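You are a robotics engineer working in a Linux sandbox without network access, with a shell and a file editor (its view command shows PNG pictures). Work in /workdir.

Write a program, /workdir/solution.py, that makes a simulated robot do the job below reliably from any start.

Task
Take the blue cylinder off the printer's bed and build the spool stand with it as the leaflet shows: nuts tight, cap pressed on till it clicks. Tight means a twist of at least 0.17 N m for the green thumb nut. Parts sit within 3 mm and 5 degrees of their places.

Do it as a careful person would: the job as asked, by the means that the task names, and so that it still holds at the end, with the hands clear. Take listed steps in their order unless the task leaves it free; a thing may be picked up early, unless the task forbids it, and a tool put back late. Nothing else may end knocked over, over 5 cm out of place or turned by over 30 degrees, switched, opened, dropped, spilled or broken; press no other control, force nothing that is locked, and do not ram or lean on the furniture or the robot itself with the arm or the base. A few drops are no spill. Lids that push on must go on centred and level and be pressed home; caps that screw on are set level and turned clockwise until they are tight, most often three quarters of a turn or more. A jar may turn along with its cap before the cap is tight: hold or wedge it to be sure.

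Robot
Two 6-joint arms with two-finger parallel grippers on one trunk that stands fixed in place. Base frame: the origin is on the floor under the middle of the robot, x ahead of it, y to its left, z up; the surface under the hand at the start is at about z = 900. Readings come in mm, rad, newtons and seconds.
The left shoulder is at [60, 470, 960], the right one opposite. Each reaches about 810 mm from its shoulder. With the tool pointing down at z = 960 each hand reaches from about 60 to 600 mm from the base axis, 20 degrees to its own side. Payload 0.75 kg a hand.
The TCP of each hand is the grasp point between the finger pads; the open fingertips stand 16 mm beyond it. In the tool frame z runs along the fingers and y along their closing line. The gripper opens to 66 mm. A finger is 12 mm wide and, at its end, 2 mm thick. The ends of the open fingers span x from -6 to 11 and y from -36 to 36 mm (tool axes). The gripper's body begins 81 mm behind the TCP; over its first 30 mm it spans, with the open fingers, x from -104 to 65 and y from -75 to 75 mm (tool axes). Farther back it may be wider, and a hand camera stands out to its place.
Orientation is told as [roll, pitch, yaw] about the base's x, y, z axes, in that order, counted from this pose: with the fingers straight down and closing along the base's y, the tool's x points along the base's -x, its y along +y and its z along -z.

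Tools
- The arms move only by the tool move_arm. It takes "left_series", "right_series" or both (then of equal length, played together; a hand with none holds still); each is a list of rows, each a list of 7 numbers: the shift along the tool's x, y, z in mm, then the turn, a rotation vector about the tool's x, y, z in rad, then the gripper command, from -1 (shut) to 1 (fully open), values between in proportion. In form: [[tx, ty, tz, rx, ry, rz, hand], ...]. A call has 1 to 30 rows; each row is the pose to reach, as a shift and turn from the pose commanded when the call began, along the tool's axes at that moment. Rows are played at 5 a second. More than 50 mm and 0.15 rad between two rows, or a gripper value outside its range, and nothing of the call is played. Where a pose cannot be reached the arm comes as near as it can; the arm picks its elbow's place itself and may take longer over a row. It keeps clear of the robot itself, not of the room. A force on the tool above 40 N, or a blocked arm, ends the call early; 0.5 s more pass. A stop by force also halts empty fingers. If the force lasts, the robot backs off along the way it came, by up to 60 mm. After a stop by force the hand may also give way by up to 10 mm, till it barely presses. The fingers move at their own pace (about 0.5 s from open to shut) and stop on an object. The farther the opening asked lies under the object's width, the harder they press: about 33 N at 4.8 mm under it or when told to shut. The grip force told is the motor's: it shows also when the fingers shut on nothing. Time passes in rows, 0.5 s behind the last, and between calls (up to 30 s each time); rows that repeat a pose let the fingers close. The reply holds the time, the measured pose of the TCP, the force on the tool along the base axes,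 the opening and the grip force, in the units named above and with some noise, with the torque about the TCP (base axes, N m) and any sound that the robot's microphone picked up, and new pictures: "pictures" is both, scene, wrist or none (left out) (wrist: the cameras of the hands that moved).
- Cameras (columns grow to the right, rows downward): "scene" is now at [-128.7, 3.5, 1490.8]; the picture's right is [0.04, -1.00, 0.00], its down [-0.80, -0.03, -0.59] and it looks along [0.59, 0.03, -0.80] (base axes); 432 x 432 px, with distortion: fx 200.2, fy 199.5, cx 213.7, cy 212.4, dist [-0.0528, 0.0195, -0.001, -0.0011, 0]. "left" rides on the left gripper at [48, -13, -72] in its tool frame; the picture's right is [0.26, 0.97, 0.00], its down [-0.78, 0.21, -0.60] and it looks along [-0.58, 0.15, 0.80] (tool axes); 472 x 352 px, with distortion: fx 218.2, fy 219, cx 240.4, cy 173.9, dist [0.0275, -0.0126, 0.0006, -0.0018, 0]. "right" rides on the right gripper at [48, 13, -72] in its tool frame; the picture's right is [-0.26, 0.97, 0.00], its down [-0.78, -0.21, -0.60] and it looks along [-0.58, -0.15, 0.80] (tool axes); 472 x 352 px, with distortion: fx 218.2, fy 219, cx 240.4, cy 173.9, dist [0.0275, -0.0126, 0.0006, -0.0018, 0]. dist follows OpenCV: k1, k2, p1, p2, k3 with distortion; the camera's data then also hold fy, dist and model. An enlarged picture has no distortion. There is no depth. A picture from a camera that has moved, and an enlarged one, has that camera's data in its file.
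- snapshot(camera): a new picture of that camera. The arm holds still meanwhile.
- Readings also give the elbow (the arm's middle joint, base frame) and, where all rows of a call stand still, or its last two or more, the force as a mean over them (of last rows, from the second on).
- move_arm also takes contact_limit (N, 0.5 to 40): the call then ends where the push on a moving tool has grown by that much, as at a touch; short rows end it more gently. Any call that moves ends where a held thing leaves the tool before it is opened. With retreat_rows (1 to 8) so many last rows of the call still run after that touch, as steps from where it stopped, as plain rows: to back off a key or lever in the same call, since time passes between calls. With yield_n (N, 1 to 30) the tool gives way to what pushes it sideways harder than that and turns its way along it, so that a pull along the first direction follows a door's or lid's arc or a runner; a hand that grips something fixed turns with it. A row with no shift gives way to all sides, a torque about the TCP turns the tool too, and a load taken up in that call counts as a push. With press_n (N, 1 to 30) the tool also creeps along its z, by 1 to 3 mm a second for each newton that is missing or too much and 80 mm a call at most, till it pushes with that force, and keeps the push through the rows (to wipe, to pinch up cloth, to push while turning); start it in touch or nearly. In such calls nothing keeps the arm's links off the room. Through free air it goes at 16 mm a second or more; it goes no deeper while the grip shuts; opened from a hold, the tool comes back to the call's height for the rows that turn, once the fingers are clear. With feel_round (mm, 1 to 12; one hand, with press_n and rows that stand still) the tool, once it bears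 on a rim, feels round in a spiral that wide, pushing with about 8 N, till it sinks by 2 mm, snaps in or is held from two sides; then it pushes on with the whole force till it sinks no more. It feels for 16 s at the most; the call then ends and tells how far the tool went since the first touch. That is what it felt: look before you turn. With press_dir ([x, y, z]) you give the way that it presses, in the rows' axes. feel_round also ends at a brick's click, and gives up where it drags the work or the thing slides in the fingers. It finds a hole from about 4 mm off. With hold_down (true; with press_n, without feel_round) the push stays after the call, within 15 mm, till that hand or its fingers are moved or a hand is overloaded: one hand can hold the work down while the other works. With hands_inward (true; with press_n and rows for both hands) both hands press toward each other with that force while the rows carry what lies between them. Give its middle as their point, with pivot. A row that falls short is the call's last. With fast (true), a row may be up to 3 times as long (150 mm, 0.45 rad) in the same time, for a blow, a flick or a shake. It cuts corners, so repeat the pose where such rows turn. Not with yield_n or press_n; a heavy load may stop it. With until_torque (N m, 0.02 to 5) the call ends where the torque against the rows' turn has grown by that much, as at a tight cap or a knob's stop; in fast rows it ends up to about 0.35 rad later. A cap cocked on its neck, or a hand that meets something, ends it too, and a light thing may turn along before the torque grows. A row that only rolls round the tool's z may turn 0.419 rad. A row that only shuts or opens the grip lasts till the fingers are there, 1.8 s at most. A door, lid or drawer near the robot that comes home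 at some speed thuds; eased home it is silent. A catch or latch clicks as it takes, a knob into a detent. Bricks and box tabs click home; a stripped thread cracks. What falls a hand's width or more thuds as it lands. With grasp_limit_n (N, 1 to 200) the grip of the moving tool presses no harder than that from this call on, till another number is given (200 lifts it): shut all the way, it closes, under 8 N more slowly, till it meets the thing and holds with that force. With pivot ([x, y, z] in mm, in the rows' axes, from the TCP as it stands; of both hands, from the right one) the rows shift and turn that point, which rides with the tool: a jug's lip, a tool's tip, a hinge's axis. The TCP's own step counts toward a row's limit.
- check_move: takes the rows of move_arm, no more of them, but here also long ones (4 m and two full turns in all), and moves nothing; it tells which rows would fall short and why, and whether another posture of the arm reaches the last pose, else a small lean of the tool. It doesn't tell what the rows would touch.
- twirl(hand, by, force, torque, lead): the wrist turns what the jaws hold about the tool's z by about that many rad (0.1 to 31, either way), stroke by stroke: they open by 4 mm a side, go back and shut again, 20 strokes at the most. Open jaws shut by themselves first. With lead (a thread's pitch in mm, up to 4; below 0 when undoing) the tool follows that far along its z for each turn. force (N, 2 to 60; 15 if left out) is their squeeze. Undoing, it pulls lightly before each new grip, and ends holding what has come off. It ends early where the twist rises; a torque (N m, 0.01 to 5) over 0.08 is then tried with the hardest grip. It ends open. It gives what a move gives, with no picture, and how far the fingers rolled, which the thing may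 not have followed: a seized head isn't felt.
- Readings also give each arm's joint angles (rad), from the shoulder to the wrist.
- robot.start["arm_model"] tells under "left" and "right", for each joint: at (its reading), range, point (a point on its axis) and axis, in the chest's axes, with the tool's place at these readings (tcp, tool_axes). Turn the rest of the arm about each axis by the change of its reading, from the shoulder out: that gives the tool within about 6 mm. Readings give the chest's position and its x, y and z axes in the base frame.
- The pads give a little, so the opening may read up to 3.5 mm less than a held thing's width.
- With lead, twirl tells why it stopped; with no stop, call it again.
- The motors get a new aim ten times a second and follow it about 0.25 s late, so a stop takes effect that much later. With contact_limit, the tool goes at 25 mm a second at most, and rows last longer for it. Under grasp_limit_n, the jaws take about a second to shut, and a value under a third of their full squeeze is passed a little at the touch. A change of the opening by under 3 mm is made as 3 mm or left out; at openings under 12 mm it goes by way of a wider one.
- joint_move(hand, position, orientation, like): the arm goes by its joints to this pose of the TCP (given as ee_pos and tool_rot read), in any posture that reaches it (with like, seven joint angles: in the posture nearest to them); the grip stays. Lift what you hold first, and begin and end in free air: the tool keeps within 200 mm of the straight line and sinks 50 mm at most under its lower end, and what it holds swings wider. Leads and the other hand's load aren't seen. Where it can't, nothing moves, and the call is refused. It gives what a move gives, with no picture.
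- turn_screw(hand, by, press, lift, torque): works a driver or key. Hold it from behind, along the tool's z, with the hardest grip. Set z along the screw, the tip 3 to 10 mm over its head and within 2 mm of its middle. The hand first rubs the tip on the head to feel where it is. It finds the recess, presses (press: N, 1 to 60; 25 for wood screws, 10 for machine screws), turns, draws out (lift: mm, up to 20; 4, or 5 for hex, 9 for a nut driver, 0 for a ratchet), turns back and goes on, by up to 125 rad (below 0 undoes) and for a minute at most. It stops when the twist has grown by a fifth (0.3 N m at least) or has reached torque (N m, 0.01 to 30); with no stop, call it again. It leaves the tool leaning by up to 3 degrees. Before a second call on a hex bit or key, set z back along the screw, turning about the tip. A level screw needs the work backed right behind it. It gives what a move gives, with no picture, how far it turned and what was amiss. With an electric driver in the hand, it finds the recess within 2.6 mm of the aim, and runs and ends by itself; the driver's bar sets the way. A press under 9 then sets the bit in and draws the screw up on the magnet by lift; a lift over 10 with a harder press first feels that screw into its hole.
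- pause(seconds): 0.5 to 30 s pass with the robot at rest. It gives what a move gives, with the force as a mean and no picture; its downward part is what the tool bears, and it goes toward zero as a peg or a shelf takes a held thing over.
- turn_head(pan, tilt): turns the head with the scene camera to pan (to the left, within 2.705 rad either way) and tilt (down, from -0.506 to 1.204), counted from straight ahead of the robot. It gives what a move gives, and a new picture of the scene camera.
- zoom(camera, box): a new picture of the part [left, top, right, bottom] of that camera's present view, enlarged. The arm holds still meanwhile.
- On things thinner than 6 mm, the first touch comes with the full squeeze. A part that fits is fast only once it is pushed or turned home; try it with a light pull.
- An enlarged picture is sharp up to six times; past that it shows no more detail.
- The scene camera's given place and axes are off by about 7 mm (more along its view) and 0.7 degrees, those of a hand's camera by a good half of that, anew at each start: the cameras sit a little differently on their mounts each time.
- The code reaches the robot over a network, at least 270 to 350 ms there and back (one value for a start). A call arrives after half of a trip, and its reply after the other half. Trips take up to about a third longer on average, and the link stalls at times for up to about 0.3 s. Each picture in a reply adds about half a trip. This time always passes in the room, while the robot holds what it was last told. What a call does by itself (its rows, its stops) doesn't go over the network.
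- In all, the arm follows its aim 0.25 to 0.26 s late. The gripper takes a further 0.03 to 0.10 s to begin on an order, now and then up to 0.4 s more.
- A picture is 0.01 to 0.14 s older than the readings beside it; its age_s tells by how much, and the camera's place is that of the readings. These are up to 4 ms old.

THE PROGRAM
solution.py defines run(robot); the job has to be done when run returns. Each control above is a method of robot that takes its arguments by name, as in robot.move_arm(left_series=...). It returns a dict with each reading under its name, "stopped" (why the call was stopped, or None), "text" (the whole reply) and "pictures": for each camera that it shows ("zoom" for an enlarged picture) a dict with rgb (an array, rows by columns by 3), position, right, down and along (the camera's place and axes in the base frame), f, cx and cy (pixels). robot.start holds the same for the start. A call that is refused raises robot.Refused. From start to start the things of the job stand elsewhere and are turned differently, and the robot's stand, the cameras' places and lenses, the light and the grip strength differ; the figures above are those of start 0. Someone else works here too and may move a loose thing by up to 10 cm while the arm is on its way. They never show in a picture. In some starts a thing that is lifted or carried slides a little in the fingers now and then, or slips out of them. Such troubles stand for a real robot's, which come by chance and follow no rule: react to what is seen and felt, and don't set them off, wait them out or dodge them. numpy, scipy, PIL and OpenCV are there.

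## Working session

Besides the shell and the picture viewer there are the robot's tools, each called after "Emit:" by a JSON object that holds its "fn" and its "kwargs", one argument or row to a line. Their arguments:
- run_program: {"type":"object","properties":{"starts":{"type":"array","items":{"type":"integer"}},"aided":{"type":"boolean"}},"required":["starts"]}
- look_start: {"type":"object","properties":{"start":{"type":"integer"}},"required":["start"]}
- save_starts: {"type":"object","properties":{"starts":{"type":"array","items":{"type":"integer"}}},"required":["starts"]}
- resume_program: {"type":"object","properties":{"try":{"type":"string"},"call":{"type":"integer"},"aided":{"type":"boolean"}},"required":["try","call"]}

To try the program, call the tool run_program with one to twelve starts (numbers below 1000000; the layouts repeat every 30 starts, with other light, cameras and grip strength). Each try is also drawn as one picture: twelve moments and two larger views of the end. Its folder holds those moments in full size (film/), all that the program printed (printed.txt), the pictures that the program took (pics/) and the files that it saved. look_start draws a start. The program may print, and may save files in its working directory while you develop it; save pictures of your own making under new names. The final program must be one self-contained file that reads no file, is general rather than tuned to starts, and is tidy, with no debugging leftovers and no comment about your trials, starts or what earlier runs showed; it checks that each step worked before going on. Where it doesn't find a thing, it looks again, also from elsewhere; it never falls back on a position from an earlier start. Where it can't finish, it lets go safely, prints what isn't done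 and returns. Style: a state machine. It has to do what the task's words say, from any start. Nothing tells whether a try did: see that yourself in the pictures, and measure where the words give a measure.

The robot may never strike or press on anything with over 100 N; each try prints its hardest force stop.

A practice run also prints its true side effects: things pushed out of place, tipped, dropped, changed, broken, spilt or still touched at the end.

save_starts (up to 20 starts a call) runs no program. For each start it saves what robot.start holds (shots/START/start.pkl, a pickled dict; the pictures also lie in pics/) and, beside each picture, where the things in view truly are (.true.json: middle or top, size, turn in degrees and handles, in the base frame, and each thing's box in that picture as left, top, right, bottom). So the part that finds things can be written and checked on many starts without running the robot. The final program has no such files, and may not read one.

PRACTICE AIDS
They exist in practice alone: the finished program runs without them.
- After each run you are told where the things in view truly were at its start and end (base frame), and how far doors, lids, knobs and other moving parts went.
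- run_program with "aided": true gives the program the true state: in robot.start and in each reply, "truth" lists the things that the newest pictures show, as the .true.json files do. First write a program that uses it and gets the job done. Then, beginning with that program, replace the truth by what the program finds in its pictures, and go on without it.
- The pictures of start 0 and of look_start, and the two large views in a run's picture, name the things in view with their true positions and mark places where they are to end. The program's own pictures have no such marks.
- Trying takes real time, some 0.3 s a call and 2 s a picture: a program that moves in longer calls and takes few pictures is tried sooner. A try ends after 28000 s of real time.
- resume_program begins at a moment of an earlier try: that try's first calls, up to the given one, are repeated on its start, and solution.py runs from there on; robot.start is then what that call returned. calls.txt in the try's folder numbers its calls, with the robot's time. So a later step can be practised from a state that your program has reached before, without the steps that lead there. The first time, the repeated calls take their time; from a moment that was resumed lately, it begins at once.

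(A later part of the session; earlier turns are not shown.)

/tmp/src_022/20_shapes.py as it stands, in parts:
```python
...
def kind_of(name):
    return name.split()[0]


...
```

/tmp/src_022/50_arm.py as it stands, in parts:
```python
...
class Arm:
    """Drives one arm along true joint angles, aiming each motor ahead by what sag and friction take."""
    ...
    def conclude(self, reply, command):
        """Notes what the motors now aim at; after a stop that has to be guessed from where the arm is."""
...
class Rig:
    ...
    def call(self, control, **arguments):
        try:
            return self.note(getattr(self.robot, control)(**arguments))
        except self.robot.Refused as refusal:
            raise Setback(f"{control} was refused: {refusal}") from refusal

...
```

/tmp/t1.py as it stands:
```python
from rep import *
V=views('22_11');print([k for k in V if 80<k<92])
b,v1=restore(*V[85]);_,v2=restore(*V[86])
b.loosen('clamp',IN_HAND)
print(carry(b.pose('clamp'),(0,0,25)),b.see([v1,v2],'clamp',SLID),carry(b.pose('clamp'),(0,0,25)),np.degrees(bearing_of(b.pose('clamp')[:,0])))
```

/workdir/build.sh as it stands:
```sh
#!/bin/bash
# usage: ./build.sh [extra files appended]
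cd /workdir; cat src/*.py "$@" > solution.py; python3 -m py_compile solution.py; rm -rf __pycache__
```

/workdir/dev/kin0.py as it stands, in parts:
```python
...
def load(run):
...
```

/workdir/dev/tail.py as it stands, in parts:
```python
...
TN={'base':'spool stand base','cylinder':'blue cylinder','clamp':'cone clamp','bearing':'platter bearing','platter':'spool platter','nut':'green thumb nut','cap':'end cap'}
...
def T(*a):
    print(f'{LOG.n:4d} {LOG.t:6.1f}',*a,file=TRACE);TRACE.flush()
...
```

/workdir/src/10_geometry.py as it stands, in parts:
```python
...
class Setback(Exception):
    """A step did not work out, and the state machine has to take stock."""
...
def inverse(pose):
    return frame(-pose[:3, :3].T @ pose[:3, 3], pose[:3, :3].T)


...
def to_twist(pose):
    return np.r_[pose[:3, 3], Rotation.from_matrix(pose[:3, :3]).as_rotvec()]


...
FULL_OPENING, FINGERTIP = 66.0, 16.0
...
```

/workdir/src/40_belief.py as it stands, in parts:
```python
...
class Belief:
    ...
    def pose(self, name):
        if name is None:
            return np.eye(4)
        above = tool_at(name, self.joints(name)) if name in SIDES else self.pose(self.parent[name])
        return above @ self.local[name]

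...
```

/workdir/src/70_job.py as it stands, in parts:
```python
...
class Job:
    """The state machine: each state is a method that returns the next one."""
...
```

View /tmp/m.png

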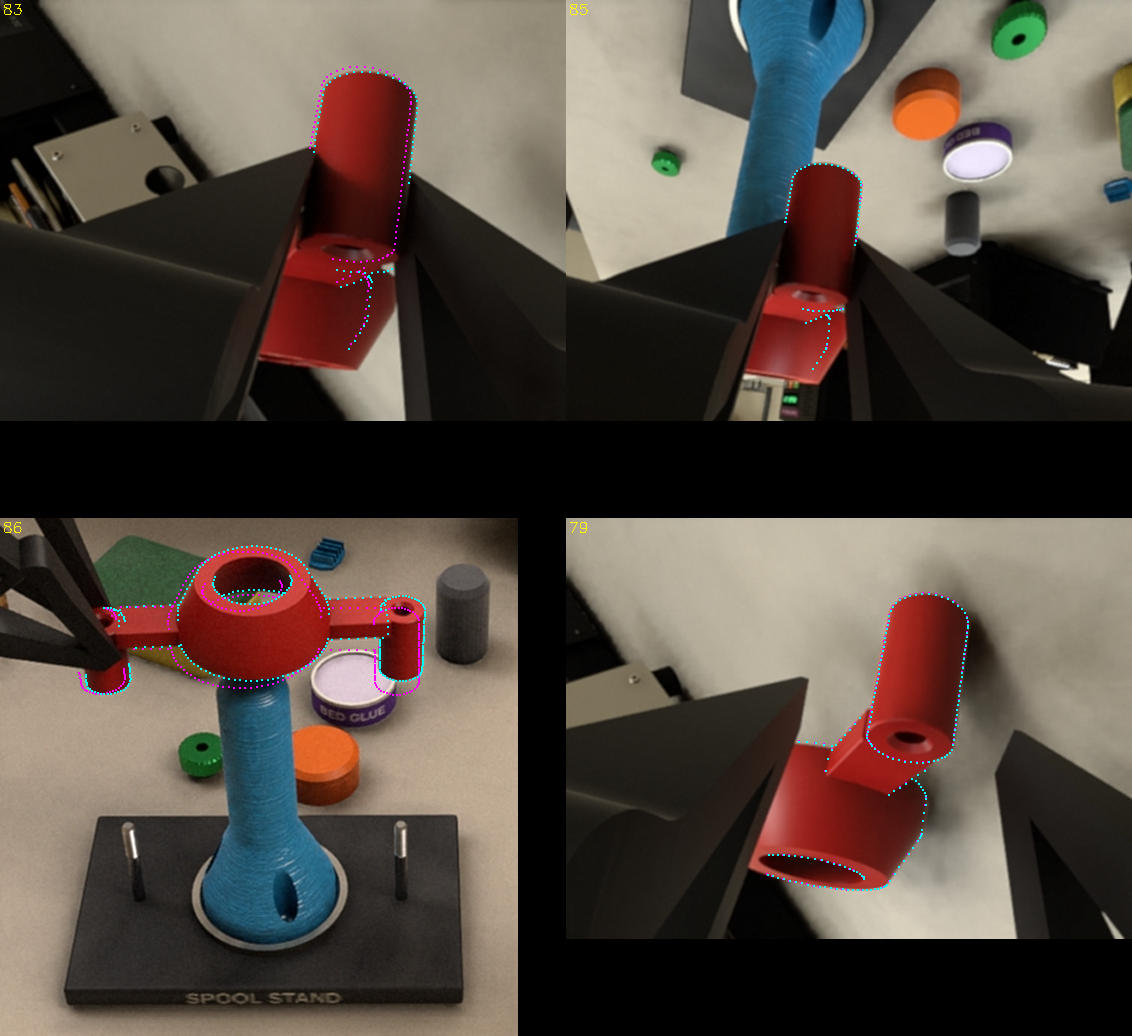

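```bash
cd /workdir/dev && cp /tmp/t1.py t1.py && python3 t1.py; rm t1.py; cd ..; cat > dev/drop.py <<'E'


# ======== DEV: sabotage drops
import os,zlib
def _seed(): return zlib.crc32(repr(LOG.start['left_ee_pos']).encode()+repr(LOG.start['right_ft_force']).encode()+SALT.encode())
DROPPED=set();RNG=[]
SALT='a';SKIP_NUTS=True
ODDS=dict(cylinder=.4,clamp=.4,nut=1,bearing=1,platter=1,cap=1)
_bring=Job.bring;_play=Arm.play;ARMED=[]
def bring(self):
    if not RNG: RNG.append(np.random.default_rng(_seed()))
    key=self.step.words
    if key not in DROPPED:
        DROPPED.add(key)
        if RNG[0].random()<ODDS[self.step.kind]: ARMED.append(int(RNG[0].integers(2,8)))
    try: return _bring(self)
    finally: ARMED.clear()
Job.bring=bring
def play(self,poses,**o):
    if not ARMED: return _play(self,poses,**o)
    k=min(ARMED.pop(),len(poses)-3);batch=poses[:k+3]
    rows=[[*map(float,to_twist(inverse(self.command)@p)),-1.0 if i<k else min(1.0,2*(self.opening+14)/FULL_OPENING-1)] for i,p in enumerate(batch)]
    self.conclude(self.rig.call('move_arm',**{self.side+'_series':rows}),batch[-1])
    self.rig.call('pause',seconds=1.0)
    _play(self,[self.command]*2)
    kind=kind_of(self.held)
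    msg=[(*map(int,t['centre']),t.get('tilt')) for t in LOG.truth if t['name']==TN[kind]]
    T('DROP',kind,k,self.pose[:3,3],msg);print('DROP',kind,int(self.pose[2,3]),*msg,end=' ')
    raise Setback('x')
Arm.play=play
_steady=Job.steady
def steady(self):
    if not SKIP_NUTS: return _steady(self)
    T('NUTPLACED',[(*map(int,t['centre']),t.get('tilt')) for t in LOG.truth if 'nut' in t['name']])
    self.step.done=True;return self.choose
Job.steady=steady
_finish=Job.finish
def finish(self):
    _finish(self)
    if not self.step.done and self.step.kind not in('cylinder','cap') and not self.arm.held:
        print('SKIP',self.step.words);self.step.done=True;self.setbacks=0;return self.choose
    print('END',[(t['name'].split()[-1],int(t['centre'][2]),t.get('tilt')) for t in LOG.truth if t['name'] in TN.values() and t.get('tilt')])
Job.finish=finish
E
./build.sh dev/tail.py dev/drop.py; python3 - <<'E'
import pickle
f=open('/workdir/runs/022_start2/log.pkl','rb')
for i in range(400):
    n,name,kw,d=pickle.load(f)
    if name=='move_arm' and n>60:
        print(n,[ (t['name'],t.get('tilt')) for t in d['truth']][:9]);print(d['truth'][0]);break
E
```

```text
[83, 85, 86, 89, 90]
[ 418.    67.4 1074.4] 2 [ 425.6   65.1 1071.2] 96.34148767846479
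61 [('spool stand base', 0), ('blue cylinder', 0), ('cone clamp', 0), ('platter bearing', 0), ('spool platter', 0), ('green thumb nut', 0), ('green thumb nut', 0), ('end cap', 0), ('print bed', None)]
{'name': 'spool stand base', 'centre': [415.0, -80.0, 931.0], 'size': [180.0, 110.0, 63.0], 'yaw': -90.0, 'tilt': 0, 'foot_top_z': [900.0, 963.0]}
```

Emit:
{"fn": "run_program", "kwargs": {
  "starts": [26,27,28,29,0,1,3,5,7,8,20,25],
  "aided": true
}}

```text
start 26: the program ran to its end; ended at 845 s after 339 calls; force stops 0; side effects: none; picture: runs/023_start26/film.png
truly, at the start (base frame, mm): spool stand base middle [446.0, -10.0, 931.0], turned -82.0 degrees; blue cylinder middle [748.0, -281.0, 1061.0], turned -111.0 degrees; cone clamp middle [539.0, -276.0, 925.0], turned -47.0 degrees; platter bearing middle [300.0, -38.0, 906.0], turned 126.0 degrees; spool platter middle [435.0, 271.0, 926.0], turned -75.0 degrees; green thumb nut middle [366.0, 133.0, 907.0], turned 30.0 degrees; green thumb nut middle [343.0, -203.0, 907.0], turned -91.0 degrees; end cap middle [325.0, 227.0, 910.0], turned -18.0 degrees; open glue pot middle [570.0, 35.0, 909.0], turned -90.0 degrees; foam glue dabber middle [615.0, -25.0, 925.0]; sponge middle [635.0, 145.0, 916.0]; cable chain middle [705.0, -213.0, 1229.0], slid to 0.0 (shut 0.0, open 52.0); sanding block middle [605.0, 290.0, 915.0], turned -32.0 degrees
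truly, at the end (base frame, mm): spool stand base middle [446.0, -10.0, 931.0], turned -82.0 degrees; blue cylinder middle [447.0, -10.0, 982.0], turned -77.0 degrees; cone clamp middle [447.0, -10.0, 939.0], turned 97.0 degrees; platter bearing middle [447.0, -11.0, 970.0], turned 135.0 degrees; spool platter middle [447.0, -11.0, 1002.0], turned 43.0 degrees; green thumb nut middle [438.0, 52.0, 959.0], turned 29.0 degrees; green thumb nut middle [454.0, -71.0, 959.0], turned -82.0 degrees; end cap middle [330.0, 163.0, 910.0], turned -15.0 degrees; memory stick middle [600.0, -658.0, 930.0], turned -90.0 degrees; memory stick middle [600.0, -692.0, 930.0], turned -90.0 degrees; stick rack middle [600.0, -675.0, 907.0], turned -90.0 degrees
truly, parts that move: cable chain slides from 0 (shut) to 52 (open) mm: 0 at the start, 0 to 0 on the way, 0 at the end; printer purge button slides from 0 (shut) to 2 (open) mm: -0 at the start, -0 to -0 on the way, -0 at the end; printer stop button slides from 0 (shut) to 2 (open) mm: -0 at the start, -0 to -0 on the way, -0 at the end; printer heat button slides from 0 (shut) to 2 (open) mm: -0 at the start, -0 to -0 on the way, -0 at the end; printer bed out button slides from 0 (shut) to 2 (open) mm: -0 at the start, -0 to -0 on the way, -0 at the end; printer print button slides from 0 (shut) to 2 (open) mm: -0 at the start, -0 to -0 on the way, -0 at the end; printer load button slides from 0 (shut) to 2 (open) mm: -0 at the start, -0 to -0 on the way, -0 at the end; laptop lid turns from 0 (shut) to 135 (open) degrees: 123 at the start, 123 to 123 on the way, 123 at the end
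DROP nut 1014 (394, 98, 907, 0) (343, -203, 907, 0) [99] first nut tight: x
[104] first nut tight: the part is not on the stand
[116] first nut tight: the part is no longer where it was
DROP nut 1027 (438, 52, 959, 0) (357, -183, 907, 0) [154] second nut tight: x
DROP bearing 1127 (275, 7, 906, 0) [196] bearing on the shaft: x
DROP platter 1159 (376, 259, 926, 0) [240] platter on the shaft: x
[279] cap pressed on: the part is no longer where it was
DROP cap 1094 (330, 163, 910, 0) [295] cap pressed on: x
[304] cap pressed on: no arm can get at the part
[309] cap pressed on: no arm can get at the part
[314] cap pressed on: no arm can get at the part
[319] cap pressed on: no arm can get at the part
[324] cap pressed on: no arm can get at the part
[329] cap pressed on: no arm can get at the part
[334] cap pressed on: no arm can get at the part
[339] cap pressed on: no arm can get at the part
Not done: cap pressed on
END []
calls 339 cpu 727 real 2460

start 27: the program ran to its end; ended at 760 s after 323 calls; force stops 0; side effects: none; picture: runs/023_start27/film.png
truly, at the start (base frame, mm): spool stand base middle [490.0, 112.0, 931.0], turned -94.0 degrees; blue cylinder middle [744.0, -233.0, 1061.0], turned -69.0 degrees; cone clamp middle [531.0, -100.0, 925.0], turned -30.0 degrees; platter bearing middle [362.0, 17.0, 906.0], turned -85.0 degrees; spool platter middle [498.0, 289.0, 926.0], turned 5.0 degrees; green thumb nut middle [395.0, 175.0, 907.0], turned 143.0 degrees; green thumb nut middle [495.0, -230.0, 907.0], turned 175.0 degrees; end cap middle [370.0, 269.0, 910.0], turned 171.0 degrees; open glue pot middle [620.0, 35.0, 909.0], turned -90.0 degrees; foam glue dabber middle [665.0, -25.0, 925.0]
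truly, at the end (base frame, mm): spool stand base middle [490.0, 112.0, 931.0], turned -94.0 degrees; blue cylinder middle [490.0, 111.0, 982.0], turned -44.0 degrees; cone clamp middle [490.0, 112.0, 939.0], turned -94.0 degrees; platter bearing middle [490.0, 111.0, 970.0], turned -77.0 degrees; spool platter middle [490.0, 112.0, 1002.0], turned -34.0 degrees; green thumb nut middle [494.0, 174.0, 959.0], turned 123.0 degrees; green thumb nut middle [486.0, 50.0, 959.0], turned -164.0 degrees; end cap middle [336.0, 279.0, 910.0], turned -178.0 degrees; memory stick middle [650.0, -658.0, 930.0], turned -90.0 degrees; memory stick middle [650.0, -692.0, 930.0], turned -90.0 degrees; stick rack middle [650.0, -675.0, 907.0], turned -90.0 degrees
truly, parts that move: laptop lid turns from 0 (shut) to 135 (open) degrees: 123 at the start, 123 to 123 on the way, 123 at the end; top bench drawer unit drawer slides from 0 (shut) to 445 (open) mm: 0 at the start, 0 to 0 on the way, 0 at the end; cable chain slides from 0 (shut) to 52 (open) mm: 0 at the start, 0 to 0 on the way, 0 at the end; print bed slides from 0 (shut) to 150 (open) mm: 150 at the start, 150 to 150 on the way, 150 at the end; printer gantry slides from 0 (shut) to 162 (open) mm: 0 at the start, 0 to 0 on the way, 0 at the end; printer unload button slides from 0 (shut) to 2 (open) mm: -0 at the start, -0 to -0 on the way, -0 at the end; print head slides from 0 (shut) to 100 (open) mm: 0 at the start, 0 to 0 on the way, 0 at the end; printer load button slides from 0 (shut) to 2 (open) mm: -0 at the start, -0 to -0 on the way, -0 at the end
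DROP nut 1026 (395, 175, 907, 0) (495, -190, 907, 0) [95] first nut tight: x
DROP nut 1017 (456, 176, 921, 0) (486, 50, 959, 0) [143] second nut tight: x
[148] second nut tight: the part is not on the stand
DROP bearing 1129 (387, 105, 906, 0) [185] bearing on the shaft: x
DROP platter 1124 (430, 271, 926, 0) [229] platter on the shaft: x
[264] cap pressed on: the part is no longer where it was
DROP cap 1022 (336, 279, 910, 0) [279] cap pressed on: x
[288] cap pressed on: no arm can get at the part
[293] cap pressed on: no arm can get at the part
[298] cap pressed on: no arm can get at the part
[303] cap pressed on: no arm can get at the part
[308] cap pressed on: no arm can get at the part
[313] cap pressed on: no arm can get at the part
[318] cap pressed on: no arm can get at the part
[323] cap pressed on: no arm can get at the part
Not done: cap pressed on
END []
calls 323 cpu 584 real 2168

start 28: the program ran to its end; ended at 804 s after 413 calls; force stops 0; side effects: st bearing on the floor; st bearing was dropped, not set down; st platter was dropped, not set down; picture: runs/023_start28/film.png
truly, at the start (base frame, mm): spool stand base middle [426.0, 67.0, 931.0], turned 102.0 degrees; blue cylinder middle [784.0, -220.0, 1061.0], turned 108.0 degrees; cone clamp middle [505.0, -232.0, 925.0], turned 72.0 degrees; platter bearing middle [280.0, 88.0, 906.0], turned 98.0 degrees; spool platter middle [450.0, 243.0, 926.0], turned -100.0 degrees; green thumb nut middle [327.0, 221.0, 907.0], turned 71.0 degrees; green thumb nut middle [371.0, -116.0, 907.0], turned -49.0 degrees; end cap middle [434.0, -106.0, 910.0], turned 57.0 degrees; open glue pot middle [570.0, 35.0, 909.0], turned -90.0 degrees; foam glue dabber middle [615.0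, -25.0, 925.0]; sponge middle [635.0, 145.0, 916.0]; sanding block middle [605.0, 290.0, 915.0], turned -32.0 degrees
truly, at the end (base frame, mm): spool stand base middle [426.0, 67.0, 931.0], turned 102.0 degrees; blue cylinder middle [425.0, 67.0, 982.0], turned 153.0 degrees; cone clamp middle [370.0, -72.0, 923.0], turned 98.0 degrees; platter bearing middle [60.0, 308.0, 6.0], turned -115.0 degrees; spool platter middle [425.0, 67.0, 985.0], turned -155.0 degrees; green thumb nut middle [413.0, 128.0, 959.0], turned 6.0 degrees; green thumb nut middle [407.0, -110.0, 907.0], turned -20.0 degrees; end cap middle [425.0, 67.0, 1046.0], turned 87.0 degrees; support scrap middle [546.0, -629.0, 905.0], turned 30.0 degrees; memory stick middle [600.0, -658.0, 930.0], turned -90.0 degrees; memory stick middle [600.0, -692.0, 930.0], turned -90.0 degrees; stick rack middle [600.0, -675.0, 907.0], turned -90.0 degrees; printer purge button middle [669.0, -585.0, 1052.0], slid to -0.0 (shut 0.0, open 2.0); printer stop button middle [669.0, -585.0, 1024.0], slid to -0.0 (shut 0.0, open 2.0); printer heat button middle [669.0, -553.0, 1052.0], slid to -0.0 (shut 0.0, open 2.0); printer bed out button middle [669.0, -553.0, 1024.0], slid to -0.0 (shut 0.0, open 2.0)
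truly, parts that move: printer purge button slides from 0 (shut) to 2 (open) mm: -0 at the start, -0 to -0 on the way, -0 at the end; printer stop button slides from 0 (shut) to 2 (open) mm: -0 at the start, -0 to -0 on the way, -0 at the end; printer heat button slides from 0 (shut) to 2 (open) mm: -0 at the start, -0 to -0 on the way, -0 at the end; printer bed out button slides from 0 (shut) to 2 (open) mm: -0 at the start, -0 to -0 on the way, -0 at the end; laptop lid turns from 0 (shut) to 135 (open) degrees: 123 at the start, 123 to 123 on the way, 123 at the end; cable chain slides from 0 (shut) to 52 (open) mm: 0 at the start, 0 to 0 on the way, 0 at the end; print bed slides from 0 (shut) to 150 (open) mm: 150 at the start, 150 to 150 on the way, 150 at the end; printer gantry slides from 0 (shut) to 162 (open) mm: 0 at the start, 0 to 0 on the way, 0 at the end
[61] clamp on the studs: the part is no longer where it was
DROP clamp 1076 (362, -60, 933, 7) [76] clamp on the studs: x
The clamp is nowhere to be seen.
Not done: clamp on the studs, first nut tight, second nut tight, bearing on the shaft, platter on the shaft, cap pressed on
SKIP clamp on the studs
DROP nut 1013 (358, 320, 907, 0) (374, -130, 908, 7) [136] first nut tight: x
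[141] first nut tight: the part is not on the stand
[177] second nut tight: the part is no longer where it was
The nut is nowhere to be seen.
Not done: second nut tight, bearing on the shaft, platter on the shaft, cap pressed on
SKIP second nut tight
DROP bearing 1095 (60, 308, 6, 180) [237] bearing on the shaft: x
The bearing is nowhere to be seen.
Not done: bearing on the shaft, platter on the shaft, cap pressed on
SKIP bearing on the shaft
[291] platter on the shaft: the left arm: stopped in row 6 (left hand): the held thing left the tool; the commanded pose is now the measured one
DROP platter 1132 (369, 248, 926, 0) [312] platter on the shaft: x
DROP cap 1125 (393, -151, 910, 0) [361] cap pressed on: x
The spool stand is built.
END [('clamp', 923, 47), ('bearing', 6, 180), ('platter', 985, 1)]
calls 413 cpu 120 real 1037

start 29: the program ran to its end; ended at 877 s after 464 calls; force stops 0; side effects: none; picture: runs/023_start29/film.png
truly, at the start (base frame, mm): spool stand base middle [434.0, 31.0, 931.0], turned 102.0 degrees; blue cylinder middle [749.0, -274.0, 1061.0], turned -75.0 degrees; cone clamp middle [535.0, -141.0, 925.0], turned -164.0 degrees; platter bearing middle [297.0, -100.0, 906.0], turned 102.0 degrees; spool platter middle [464.0, 215.0, 926.0], turned -85.0 degrees; green thumb nut middle [311.0, 42.0, 907.0], turned -162.0 degrees; green thumb nut middle [367.0, 257.0, 907.0], turned -147.0 degrees; end cap middle [353.0, 172.0, 910.0], turned -101.0 degrees; open glue pot middle [570.0, 35.0, 909.0], turned -90.0 degrees; foam glue dabber middle [615.0, -25.0, 925.0]; sanding block middle [605.0, 290.0, 915.0], turned -32.0 degrees; spool stand leaflet middle [377.0, 544.0, 1033.0], turned -86.0 degrees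; sponge middle [635.0, 145.0, 916.0]
truly, at the end (base frame, mm): spool stand base middle [434.0, 31.0, 931.0], turned 102.0 degrees; blue cylinder middle [434.0, 31.0, 982.0], turned -37.0 degrees; cone clamp middle [434.0, 31.0, 939.0], turned -78.0 degrees; platter bearing middle [434.0, 31.0, 970.0], turned 51.0 degrees; spool platter middle [433.0, 31.0, 1002.0], turned -140.0 degrees; green thumb nut middle [421.0, 92.0, 959.0], turned 174.0 degrees; green thumb nut middle [447.0, -29.0, 959.0], turned -172.0 degrees; end cap middle [303.0, 5.0, 910.0], turned -7.0 degrees; support scrap middle [546.0, -629.0, 905.0], turned 30.0 degrees; memory stick middle [600.0, -658.0, 930.0], turned -90.0 degrees; memory stick middle [600.0, -692.0, 930.0], turned -90.0 degrees; stick rack middle [600.0, -675.0, 907.0], turned -90.0 degrees; printer purge button middle [669.0, -585.0, 1052.0], slid to -0.0 (shut 0.0, open 2.0); printer stop button middle [669.0, -585.0, 1024.0], slid to -0.0 (shut 0.0, open 2.0); printer heat button middle [669.0, -553.0, 1052.0], slid to -0.0 (shut 0.0, open 2.0); printer bed out button middle [669.0, -553.0, 1024.0], slid to -0.0 (shut 0.0, open 2.0)
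truly, parts that move: printer purge button slides from 0 (shut) to 2 (open) mm: -0 at the start, -0 to -0 on the way, -0 at the end; printer stop button slides from 0 (shut) to 2 (open) mm: -0 at the start, -0 to -0 on the way, -0 at the end; printer heat button slides from 0 (shut) to 2 (open) mm: -0 at the start, -0 to -0 on the way, -0 at the end; printer bed out button slides from 0 (shut) to 2 (open) mm: -0 at the start, -0 to -0 on the way, -0 at the end; printer print button slides from 0 (shut) to 2 (open) mm: -0 at the start, -0 to -0 on the way, -0 at the end; laptop lid turns from 0 (shut) to 135 (open) degrees: 123 at the start, 123 to 123 on the way, 123 at the end; cable chain slides from 0 (shut) to 52 (open) mm: 0 at the start, 0 to 0 on the way, 0 at the end; print bed slides from 0 (shut) to 150 (open) mm: 150 at the start, 150 to 150 on the way, 150 at the end
DROP nut 1016 (384, 79, 921, 0) (367, 257, 907, 0) [95] first nut tight: x
[100] first nut tight: the part is not on the stand
DROP nut 1015 (421, 92, 959, 0) (330, 260, 907, 0) [140] second nut tight: x
[155] second nut tight: the part is no longer where it was
[192] bearing on the shaft: the left arm: stopped in row 6 (left hand): the held thing left the tool; the commanded pose is now the measured one
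DROP bearing 1124 (355, -17, 906, 0) [214] bearing on the shaft: x
DROP platter 1107 (410, 206, 926, 0) [261] platter on the shaft: x
[278] platter on the shaft: the left arm: stopped in row 11 (left hand): the held thing left the tool; the commanded pose is now the measured one
DROP cap 1080 (387, 303, 910, 180) [326] cap pressed on: x
[356] cap pressed on: the part does not go onto its guide
[367] cap pressed on: the part does not go onto its guide
[400] cap pressed on: the part does not go onto its guide
[411] cap pressed on: the part does not go onto its guide
[442] cap pressed on: the part does not go onto its guide
[455] cap pressed on: the part does not go onto its guide
Not done: cap pressed on
END [('cap', 910, 180)]
calls 464 cpu 91 real 1223

start 0: the program ran to its end; ended at 828 s after 348 calls; force stops 0; side effects: none; picture: runs/023_start0/film.png
truly, at the start (base frame, mm): spool stand base middle [388.0, 3.0, 931.0], turned -102.0 degrees; blue cylinder middle [761.0, -267.0, 1061.0], turned -143.0 degrees; cone clamp middle [531.0, -149.0, 925.0], turned 101.0 degrees; platter bearing middle [367.0, -168.0, 906.0], turned 125.0 degrees; spool platter middle [464.0, 233.0, 926.0], turned 89.0 degrees; green thumb nut middle [329.0, 146.0, 907.0], turned -84.0 degrees; green thumb nut middle [280.0, -15.0, 907.0], turned -165.0 degrees; end cap middle [452.0, 143.0, 910.0], turned -169.0 degrees; open glue pot middle [570.0, -15.0, 909.0], turned -90.0 degrees; foam glue dabber middle [615.0, -75.0, 925.0]; sanding block middle [605.0, 240.0, 915.0], turned -32.0 degrees; sponge middle [635.0, 95.0, 916.0]; spool stand leaflet middle [378.0, 520.0, 1033.0], turned -91.0 degrees
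truly, at the end (base frame, mm): spool stand base middle [388.0, 3.0, 931.0], turned -102.0 degrees; blue cylinder middle [388.0, 2.0, 982.0], turned -157.0 degrees; cone clamp middle [388.0, 3.0, 939.0], turned 78.0 degrees; platter bearing middle [388.0, 3.0, 970.0], turned 135.0 degrees; spool platter middle [388.0, 2.0, 1002.0], turned 40.0 degrees; green thumb nut middle [401.0, 64.0, 959.0], turned -61.0 degrees; green thumb nut middle [376.0, -58.0, 959.0], turned -143.0 degrees; end cap middle [336.0, 138.0, 910.0], turned 179.0 degrees; support scrap middle [546.0, -679.0, 905.0], turned 30.0 degrees; memory stick middle [600.0, -708.0, 930.0], turned -90.0 degrees; memory stick middle [600.0, -742.0, 930.0], turned -90.0 degrees; stick rack middle [600.0, -725.0, 907.0], turned -90.0 degrees; printer purge button middle [669.0, -635.0, 1052.0], slid to -0.0 (shut 0.0, open 2.0); printer heat button middle [669.0, -603.0, 1052.0], slid to -0.0 (shut 0.0, open 2.0); printer stop button middle [669.0, -635.0, 1024.0], slid to -0.0 (shut 0.0, open 2.0); printer bed out button middle [669.0, -603.0, 1024.0], slid to -0.0 (shut 0.0, open 2.0)
truly, parts that move: printer purge button slides from 0 (shut) to 2 (open) mm: -0 at the start, -0 to -0 on the way, -0 at the end; printer heat button slides from 0 (shut) to 2 (open) mm: -0 at the start, -0 to -0 on the way, -0 at the end; printer stop button slides from 0 (shut) to 2 (open) mm: -0 at the start, -0 to -0 on the way, -0 at the end; printer bed out button slides from 0 (shut) to 2 (open) mm: -0 at the start, -0 to -0 on the way, -0 at the end; printer print button slides from 0 (shut) to 2 (open) mm: -0 at the start, -0 to -0 on the way, -0 at the end; laptop lid turns from 0 (shut) to 135 (open) degrees: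 123 at the start, 123 to 123 on the way, 123 at the end; cable chain slides from 0 (shut) to 52 (open) mm: 0 at the start, 0 to 0 on the way, 0 at the end; print bed slides from 0 (shut) to 150 (open) mm: 150 at the start, 150 to 150 on the way, 150 at the end
DROP cylinder 1114 (531, -267, 968, 0) [43] cylinder in the ring: x
DROP nut 1016 (329, 146, 907, 0) (351, -51, 921, 0) [110] first nut tight: x
[115] first nut tight: the part is not on the stand
DROP nut 1015 (353, 120, 907, 0) (376, -58, 959, 0) [166] second nut tight: x
DROP bearing 1086 (326, -206, 906, 0) [209] bearing on the shaft: x
DROP platter 1091 (378, 196, 926, 0) [256] platter on the shaft: x
DROP cap 1127 (336, 138, 910, 0) [299] cap pressed on: x
[308] cap pressed on: no arm can get at the part
[313] cap pressed on: no arm can get at the part
[318] cap pressed on: no arm can get at the part
[323] cap pressed on: no arm can get at the part
[328] cap pressed on: no arm can get at the part
[333] cap pressed on: no arm can get at the part
[338] cap pressed on: no arm can get at the part
[343] cap pressed on: no arm can get at the part
[348] cap pressed on: no arm can get at the part
Not done: cap pressed on
END []
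calls 348 cpu 828 real 2569

start 1: the program ran to its end; ended at 880 s after 461 calls; force stops 0; side effects: st bearing on the floor; st bearing was dropped, not set down; picture: runs/023_start1/film.png
truly, at the start (base frame, mm): spool stand base middle [424.0, 57.0, 931.0], turned -88.0 degrees; blue cylinder middle [776.0, -209.0, 1062.0], turned -56.0 degrees; cone clamp middle [523.0, -229.0, 925.0], turned -157.0 degrees; platter bearing middle [321.0, -110.0, 906.0], turned 100.0 degrees; spool platter middle [452.0, 264.0, 926.0], turned -1.0 degrees; green thumb nut middle [283.0, 76.0, 907.0], turned 77.0 degrees; green thumb nut middle [302.0, 199.0, 907.0], turned -67.0 degrees; end cap middle [347.0, 258.0, 910.0], turned 78.0 degrees; open glue pot middle [570.0, 35.0, 909.0], turned -90.0 degrees; sanding block middle [605.0, 290.0, 915.0], turned -32.0 degrees; foam glue dabber middle [615.0, -25.0, 925.0]; sponge middle [635.0, 145.0, 916.0]; spool stand leaflet middle [411.0, 564.0, 1033.0], turned -92.0 degrees
truly, at the end (base frame, mm): spool stand base middle [424.0, 57.0, 931.0], turned -88.0 degrees; blue cylinder middle [424.0, 58.0, 982.0], turned -21.0 degrees; cone clamp middle [424.0, 58.0, 939.0], turned -88.0 degrees; spool platter middle [424.0, 58.0, 990.0], turned -74.0 degrees; green thumb nut middle [422.0, 119.0, 959.0], turned 68.0 degrees; green thumb nut middle [426.0, -5.0, 959.0], turned -84.0 degrees; end cap middle [265.0, 201.0, 910.0], turned -160.0 degrees; memory stick middle [600.0, -658.0, 930.0], turned -90.0 degrees; memory stick middle [600.0, -692.0, 930.0], turned -90.0 degrees; stick rack middle [600.0, -675.0, 907.0], turned -90.0 degrees
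truly, parts that move: printer purge button slides from 0 (shut) to 2 (open) mm: -0 at the start, -0 to -0 on the way, -0 at the end; printer stop button slides from 0 (shut) to 2 (open) mm: -0 at the start, -0 to -0 on the way, -0 at the end; printer heat button slides from 0 (shut) to 2 (open) mm: -0 at the start, -0 to -0 on the way, -0 at the end; printer bed out button slides from 0 (shut) to 2 (open) mm: -0 at the start, -0 to -0 on the way, -0 at the end; printer print button slides from 0 (shut) to 2 (open) mm: -0 at the start, -0 to -0 on the way, -0 at the end; printer load button slides from 0 (shut) to 2 (open) mm: -0 at the start, -0 to -0 on the way, -0 at the end; printer home button slides from 0 (shut) to 2 (open) mm: -0 at the start, -0 to -0 on the way, -0 at the end; printer unload button slides from 0 (shut) to 2 (open) mm: -0 at the start, -0 to -0 on the way, -0 at the end
[65] clamp on the studs: the part is no longer where it was
DROP nut 1013 (326, 101, 907, 0) (302, 199, 907, 0) [117] first nut tight: x
[122] first nut tight: the part is not on the stand
DROP nut 1071 (422, 119, 959, 0) (290, 167, 907, 0) [161] second nut tight: x
[202] bearing on the shaft: the left arm: stopped in row 6 (left hand): the held thing left the tool; the commanded pose is now the measured one
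DROP bearing 1086 (269, 336, 6, 0) [223] bearing on the shaft: x
[228] bearing on the shaft: the part is not on the stand
The bearing is nowhere to be seen.
Not done: bearing on the shaft, platter on the shaft, cap pressed on
SKIP bearing on the shaft
DROP platter 1091 (439, 282, 926, 0) [283] platter on the shaft: x
DROP cap 1093 (266, 206, 910, 180) [326] cap pressed on: x
[355] cap pressed on: the part does not go onto its guide
[365] cap pressed on: the part does not go onto its guide
[397] cap pressed on: the part does not go onto its guide
[407] cap pressed on: the part does not go onto its guide
[440] cap pressed on: the part does not go onto its guide
[451] cap pressed on: the part does not go onto its guide
Not done: cap pressed on
END [('cap', 910, 180)]
calls 461 cpu 84 real 1220

start 3: the program ran to its end; ended at 1036 s after 504 calls; force stops 0; side effects: none; picture: runs/023_start3/film.png
truly, at the start (base frame, mm): spool stand base middle [416.0, -120.0, 931.0], turned 92.0 degrees; blue cylinder middle [779.0, -367.0, 1061.0], turned 32.0 degrees; cone clamp middle [536.0, -391.0, 925.0], turned -133.0 degrees; platter bearing middle [349.0, -271.0, 906.0], turned 103.0 degrees; spool platter middle [404.0, 118.0, 926.0], turned -88.0 degrees; green thumb nut middle [515.0, -226.0, 907.0], turned -45.0 degrees; green thumb nut middle [308.0, -103.0, 907.0], turned 66.0 degrees; end cap middle [501.0, 161.0, 910.0], turned 4.0 degrees; sanding block middle [605.0, 140.0, 915.0], turned -32.0 degrees; open glue pot middle [570.0, -115.0, 909.0], turned -90.0 degrees; foam glue dabber middle [615.0, -175.0, 925.0]; spool stand leaflet middle [400.0, 420.0, 1033.0], turned -90.0 degrees; sponge middle [635.0, -5.0, 916.0];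 cable chain middle [705.0, -363.0, 1229.0], slid to 0.0 (shut 0.0, open 52.0)
truly, at the end (base frame, mm): spool stand base middle [415.0, -120.0, 931.0], turned 92.0 degrees; blue cylinder middle [415.0, -120.0, 982.0], turned 65.0 degrees; cone clamp middle [416.0, -120.0, 939.0], turned -88.0 degrees; spool platter middle [415.0, -120.0, 1002.0], turned -103.0 degrees; green thumb nut middle [417.0, -182.0, 959.0], turned 50.0 degrees; green thumb nut middle [416.0, -59.0, 966.0], turned 84.0 degrees; end cap middle [415.0, -120.0, 1046.0], turned -1.0 degrees; support scrap middle [546.0, -779.0, 905.0], turned 30.0 degrees; memory stick middle [600.0, -808.0, 930.0], turned -90.0 degrees; memory stick middle [600.0, -842.0, 930.0], turned -90.0 degrees; stick rack middle [600.0, -825.0, 907.0], turned -90.0 degrees
truly, parts that move: cable chain slides from 0 (shut) to 52 (open) mm: 0 at the start, 0 to 0 on the way, 0 at the end; printer bed out button slides from 0 (shut) to 2 (open) mm: -0 at the start, -0 to -0 on the way, -0 at the end; printer stop button slides from 0 (shut) to 2 (open) mm: -0 at the start, -0 to -0 on the way, -0 at the end; printer load button slides from 0 (shut) to 2 (open) mm: -0 at the start, -0 to -0 on the way, -0 at the end; printer print button slides from 0 (shut) to 2 (open) mm: -0 at the start, -0 to -0 on the way, -0 at the end; printer heat button slides from 0 (shut) to 2 (open) mm: -0 at the start, -0 to -0 on the way, -0 at the end; printer home button slides from 0 (shut) to 2 (open) mm: -0 at the start, -0 to -0 on the way, -0 at the end; printer purge button slides from 0 (shut) to 2 (open) mm: -0 at the start, -0 to -0 on the way, -0 at the end
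DROP cylinder 1075 (511, -176, 974, 16) [43] cylinder in the ring: x
[48] cylinder in the ring: the part is not on the stand
DROP clamp 1127 (421, -301, 925, 0) [85] clamp on the studs: x
DROP nut 1014 (554, -291, 907, 180) (375, -70, 921, 0) [130] first nut tight: x
[135] first nut tight: the part is not on the stand
[147] first nut tight: the part is no longer where it was
[160] first nut tight: the part is no longer where it was
[171] first nut tight: the part is no longer where it was
[187] first nut tight: the part is no longer where it was
[254] first nut tight: the part is not on the stand
[271] first nut tight: the part is no longer where it was
[306] second nut tight: the part is no longer where it was
DROP nut 1007 (330, -54, 907, 0) (416, -59, 966, 32) [326] second nut tight: x
DROP bearing 1041 (322, -290, 906, 0) [368] bearing on the shaft: x
DROP platter 1129 (385, 91, 926, 0) [411] platter on the shaft: x
DROP cap 1130 (471, 139, 910, 0) [459] cap pressed on: x
[469] cap pressed on: no arm can get at the part
The spool stand is built.
END [('nut', 966, 32)]
calls 504 cpu 259 real 1651

start 5: the program ran to its end; ended at 1050 s after 411 calls; force stops 0; side effects: none; picture: runs/023_start5/film.png
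truly, at the start (base frame, mm): spool stand base middle [412.0, -16.0, 931.0], turned -93.0 degrees; blue cylinder middle [766.0, -282.0, 1061.0], turned -26.0 degrees; cone clamp middle [488.0, -240.0, 925.0], turned -65.0 degrees; platter bearing middle [332.0, -165.0, 906.0], turned 129.0 degrees; spool platter middle [455.0, 169.0, 926.0], turned -144.0 degrees; green thumb nut middle [507.0, 65.0, 907.0], turned -111.0 degrees; green thumb nut middle [293.0, -241.0, 907.0], turned -90.0 degrees; end cap middle [310.0, 13.0, 910.0], turned 100.0 degrees; open glue pot middle [570.0, -15.0, 909.0], turned -90.0 degrees; foam glue dabber middle [615.0, -75.0, 925.0]; sponge middle [635.0, 95.0, 916.0]; cable chain middle [705.0, -263.0, 1229.0], slid to 0.0 (shut 0.0, open 52.0); sanding block middle [605.0, 240.0, 915.0], turned -32.0 degrees
truly, at the end (base frame, mm): spool stand base middle [413.0, -16.0, 931.0], turned -94.0 degrees; blue cylinder middle [412.0, -15.0, 982.0], turned 2.0 degrees; cone clamp middle [412.0, -16.0, 939.0], turned -94.0 degrees; platter bearing middle [412.0, -16.0, 970.0], turned 134.0 degrees; spool platter middle [413.0, -16.0, 1002.0], turned -175.0 degrees; green thumb nut middle [416.0, 46.0, 959.0], turned -100.0 degrees; green thumb nut middle [409.0, -78.0, 959.0], turned -86.0 degrees; end cap middle [287.0, -64.0, 910.0], turned 95.0 degrees; memory stick middle [600.0, -708.0, 930.0], turned -90.0 degrees; memory stick middle [600.0, -742.0, 930.0], turned -90.0 degrees; stick rack middle [600.0, -725.0, 907.0], turned -90.0 degrees
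truly, parts that move: cable chain slides from 0 (shut) to 52 (open) mm: 0 at the start, 0 to 0 on the way, 0 at the end; printer purge button slides from 0 (shut) to 2 (open) mm: -0 at the start, -0 to -0 on the way, -0 at the end; printer heat button slides from 0 (shut) to 2 (open) mm: -0 at the start, -0 to -0 on the way, -0 at the end; printer stop button slides from 0 (shut) to 2 (open) mm: -0 at the start, -0 to -0 on the way, -0 at the end; printer bed out button slides from 0 (shut) to 2 (open) mm: -0 at the start, -0 to -0 on the way, -0 at the end; printer power switch turns from -12 (shut) to 12 (open) degrees: 12 at the start, 12 to 12 on the way, 12 at the end; printer home button slides from 0 (shut) to 2 (open) mm: -0 at the start, -0 to -0 on the way, -0 at the end; printer unload button slides from 0 (shut) to 2 (open) mm: -0 at the start, -0 to -0 on the way, -0 at the end
DROP clamp 1048 (484, -195, 925, 0) [65] clamp on the studs: x
DROP nut 1008 (453, 59, 921, 180) (293, -241, 907, 0) [117] first nut tight: x
[122] first nut tight: the part has not gone down to its place
[128] first nut tight: the part is no longer where it was
[143] first nut tight: the part is no longer where it was
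[153] first nut tight: the part is no longer where it was
DROP nut 1022 (416, 46, 959, 0) (264, -269, 907, 0) [223] second nut tight: x
DROP bearing 1038 (321, -178, 906, 0) [267] bearing on the shaft: x
DROP platter 1137 (297, 167, 926, 0) [314] platter on the shaft: x
DROP cap 1125 (287, -64, 910, 0) [361] cap pressed on: x
[371] cap pressed on: no arm can get at the part
[376] cap pressed on: no arm can get at the part
[381] cap pressed on: no arm can get at the part
[386] cap pressed on: no arm can get at the part
[391] cap pressed on: no arm can get at the part
[396] cap pressed on: no arm can get at the part
[401] cap pressed on: no arm can get at the part
[406] cap pressed on: no arm can get at the part
[411] cap pressed on: no arm can get at the part
Not done: cap pressed on
END []
calls 411 cpu 1021 real 2870

start 7: the program ran to its end; ended at 957 s after 411 calls; force stops 0; side effects: st platter was dropped, not set down; st clamp was dropped, not set down; st bearing was dropped, not set down; picture: runs/023_start7/film.png
truly, at the start (base frame, mm): spool stand base middle [465.0, 20.0, 931.0], turned -90.0 degrees; blue cylinder middle [827.0, -318.0, 1061.0], turned -79.0 degrees; cone clamp middle [474.0, -146.0, 925.0], turned 10.0 degrees; platter bearing middle [498.0, -365.0, 906.0], turned 162.0 degrees; spool platter middle [479.0, 186.0, 926.0], turned 80.0 degrees; green thumb nut middle [457.0, -258.0, 907.0], turned -89.0 degrees; green thumb nut middle [360.0, -107.0, 907.0], turned 170.0 degrees; end cap middle [365.0, 243.0, 910.0], turned 141.0 degrees; open glue pot middle [620.0, -15.0, 909.0], turned -90.0 degrees; foam glue dabber middle [665.0, -75.0, 925.0]
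truly, at the end (base frame, mm): spool stand base middle [465.0, 20.0, 931.0], turned -90.0 degrees; blue cylinder middle [465.0, 19.0, 982.0], turned -89.0 degrees; cone clamp middle [465.0, 19.0, 939.0], turned 90.0 degrees; spool platter middle [465.0, 19.0, 1002.0], turned 77.0 degrees; green thumb nut middle [465.0, -42.0, 959.0], turned -85.0 degrees; green thumb nut middle [465.0, 82.0, 959.0], turned -175.0 degrees; end cap middle [465.0, 19.0, 1046.0], turned 93.0 degrees; support scrap middle [596.0, -679.0, 905.0], turned 30.0 degrees; memory stick middle [650.0, -708.0, 930.0], turned -90.0 degrees; memory stick middle [650.0, -742.0, 930.0], turned -90.0 degrees; stick rack middle [650.0, -725.0, 907.0], turned -90.0 degrees
truly, parts that move: laptop lid turns from 0 (shut) to 135 (open) degrees: 123 at the start, 123 to 123 on the way, 123 at the end; cable chain slides from 0 (shut) to 52 (open) mm: 0 at the start, 0 to 0 on the way, 0 at the end; print bed slides from 0 (shut) to 150 (open) mm: 150 at the start, 150 to 150 on the way, 150 at the end; printer gantry slides from 0 (shut) to 162 (open) mm: 0 at the start, 0 to 0 on the way, 0 at the end; print head slides from 0 (shut) to 100 (open) mm: 0 at the start, 0 to 0 on the way, 0 at the end; printer home button slides from 0 (shut) to 2 (open) mm: -0 at the start, -0 to -0 on the way, -0 at the end; printer heat button slides from 0 (shut) to 2 (open) mm: -0 at the start, -0 to -0 on the way, -0 at the end; printer power switch turns from -12 (shut) to 12 (open) degrees: 12 at the start, 12 to 12 on the way, 12 at the end
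DROP cylinder 1090 (630, -228, 968, 0) [43] cylinder in the ring: x
[81] clamp on the studs: the part is no longer where it was
DROP clamp 1128 (507, -332, 925, 0) [96] clamp on the studs: x
DROP nut 1072 (453, -256, 907, 0) (340, -65, 907, 0) [144] first nut tight: x
DROP nut 1016 (434, -270, 907, 0) (465, 82, 959, 0) [200] second nut tight: x
DROP bearing 1123 (381, -331, 906, 0) [241] bearing on the shaft: x
DROP platter 1122 (369, 179, 937, 14) [290] platter on the shaft: x
DROP cap 1013 (339, 161, 910, 0) [337] cap pressed on: x
[347] cap pressed on: no arm can get at the part
[352] cap pressed on: no arm can get at the part
[357] cap pressed on: no arm can get at the part
[362] cap pressed on: no arm can get at the part
[367] cap pressed on: no arm can get at the part
[372] cap pressed on: no arm can get at the part
The spool stand is built.
END []
calls 411 cpu 539 real 2332

start 8: the program ran to its end; ended at 789 s after 397 calls; force stops 0; side effects: st cap on the floor; picture: runs/023_start8/film.png
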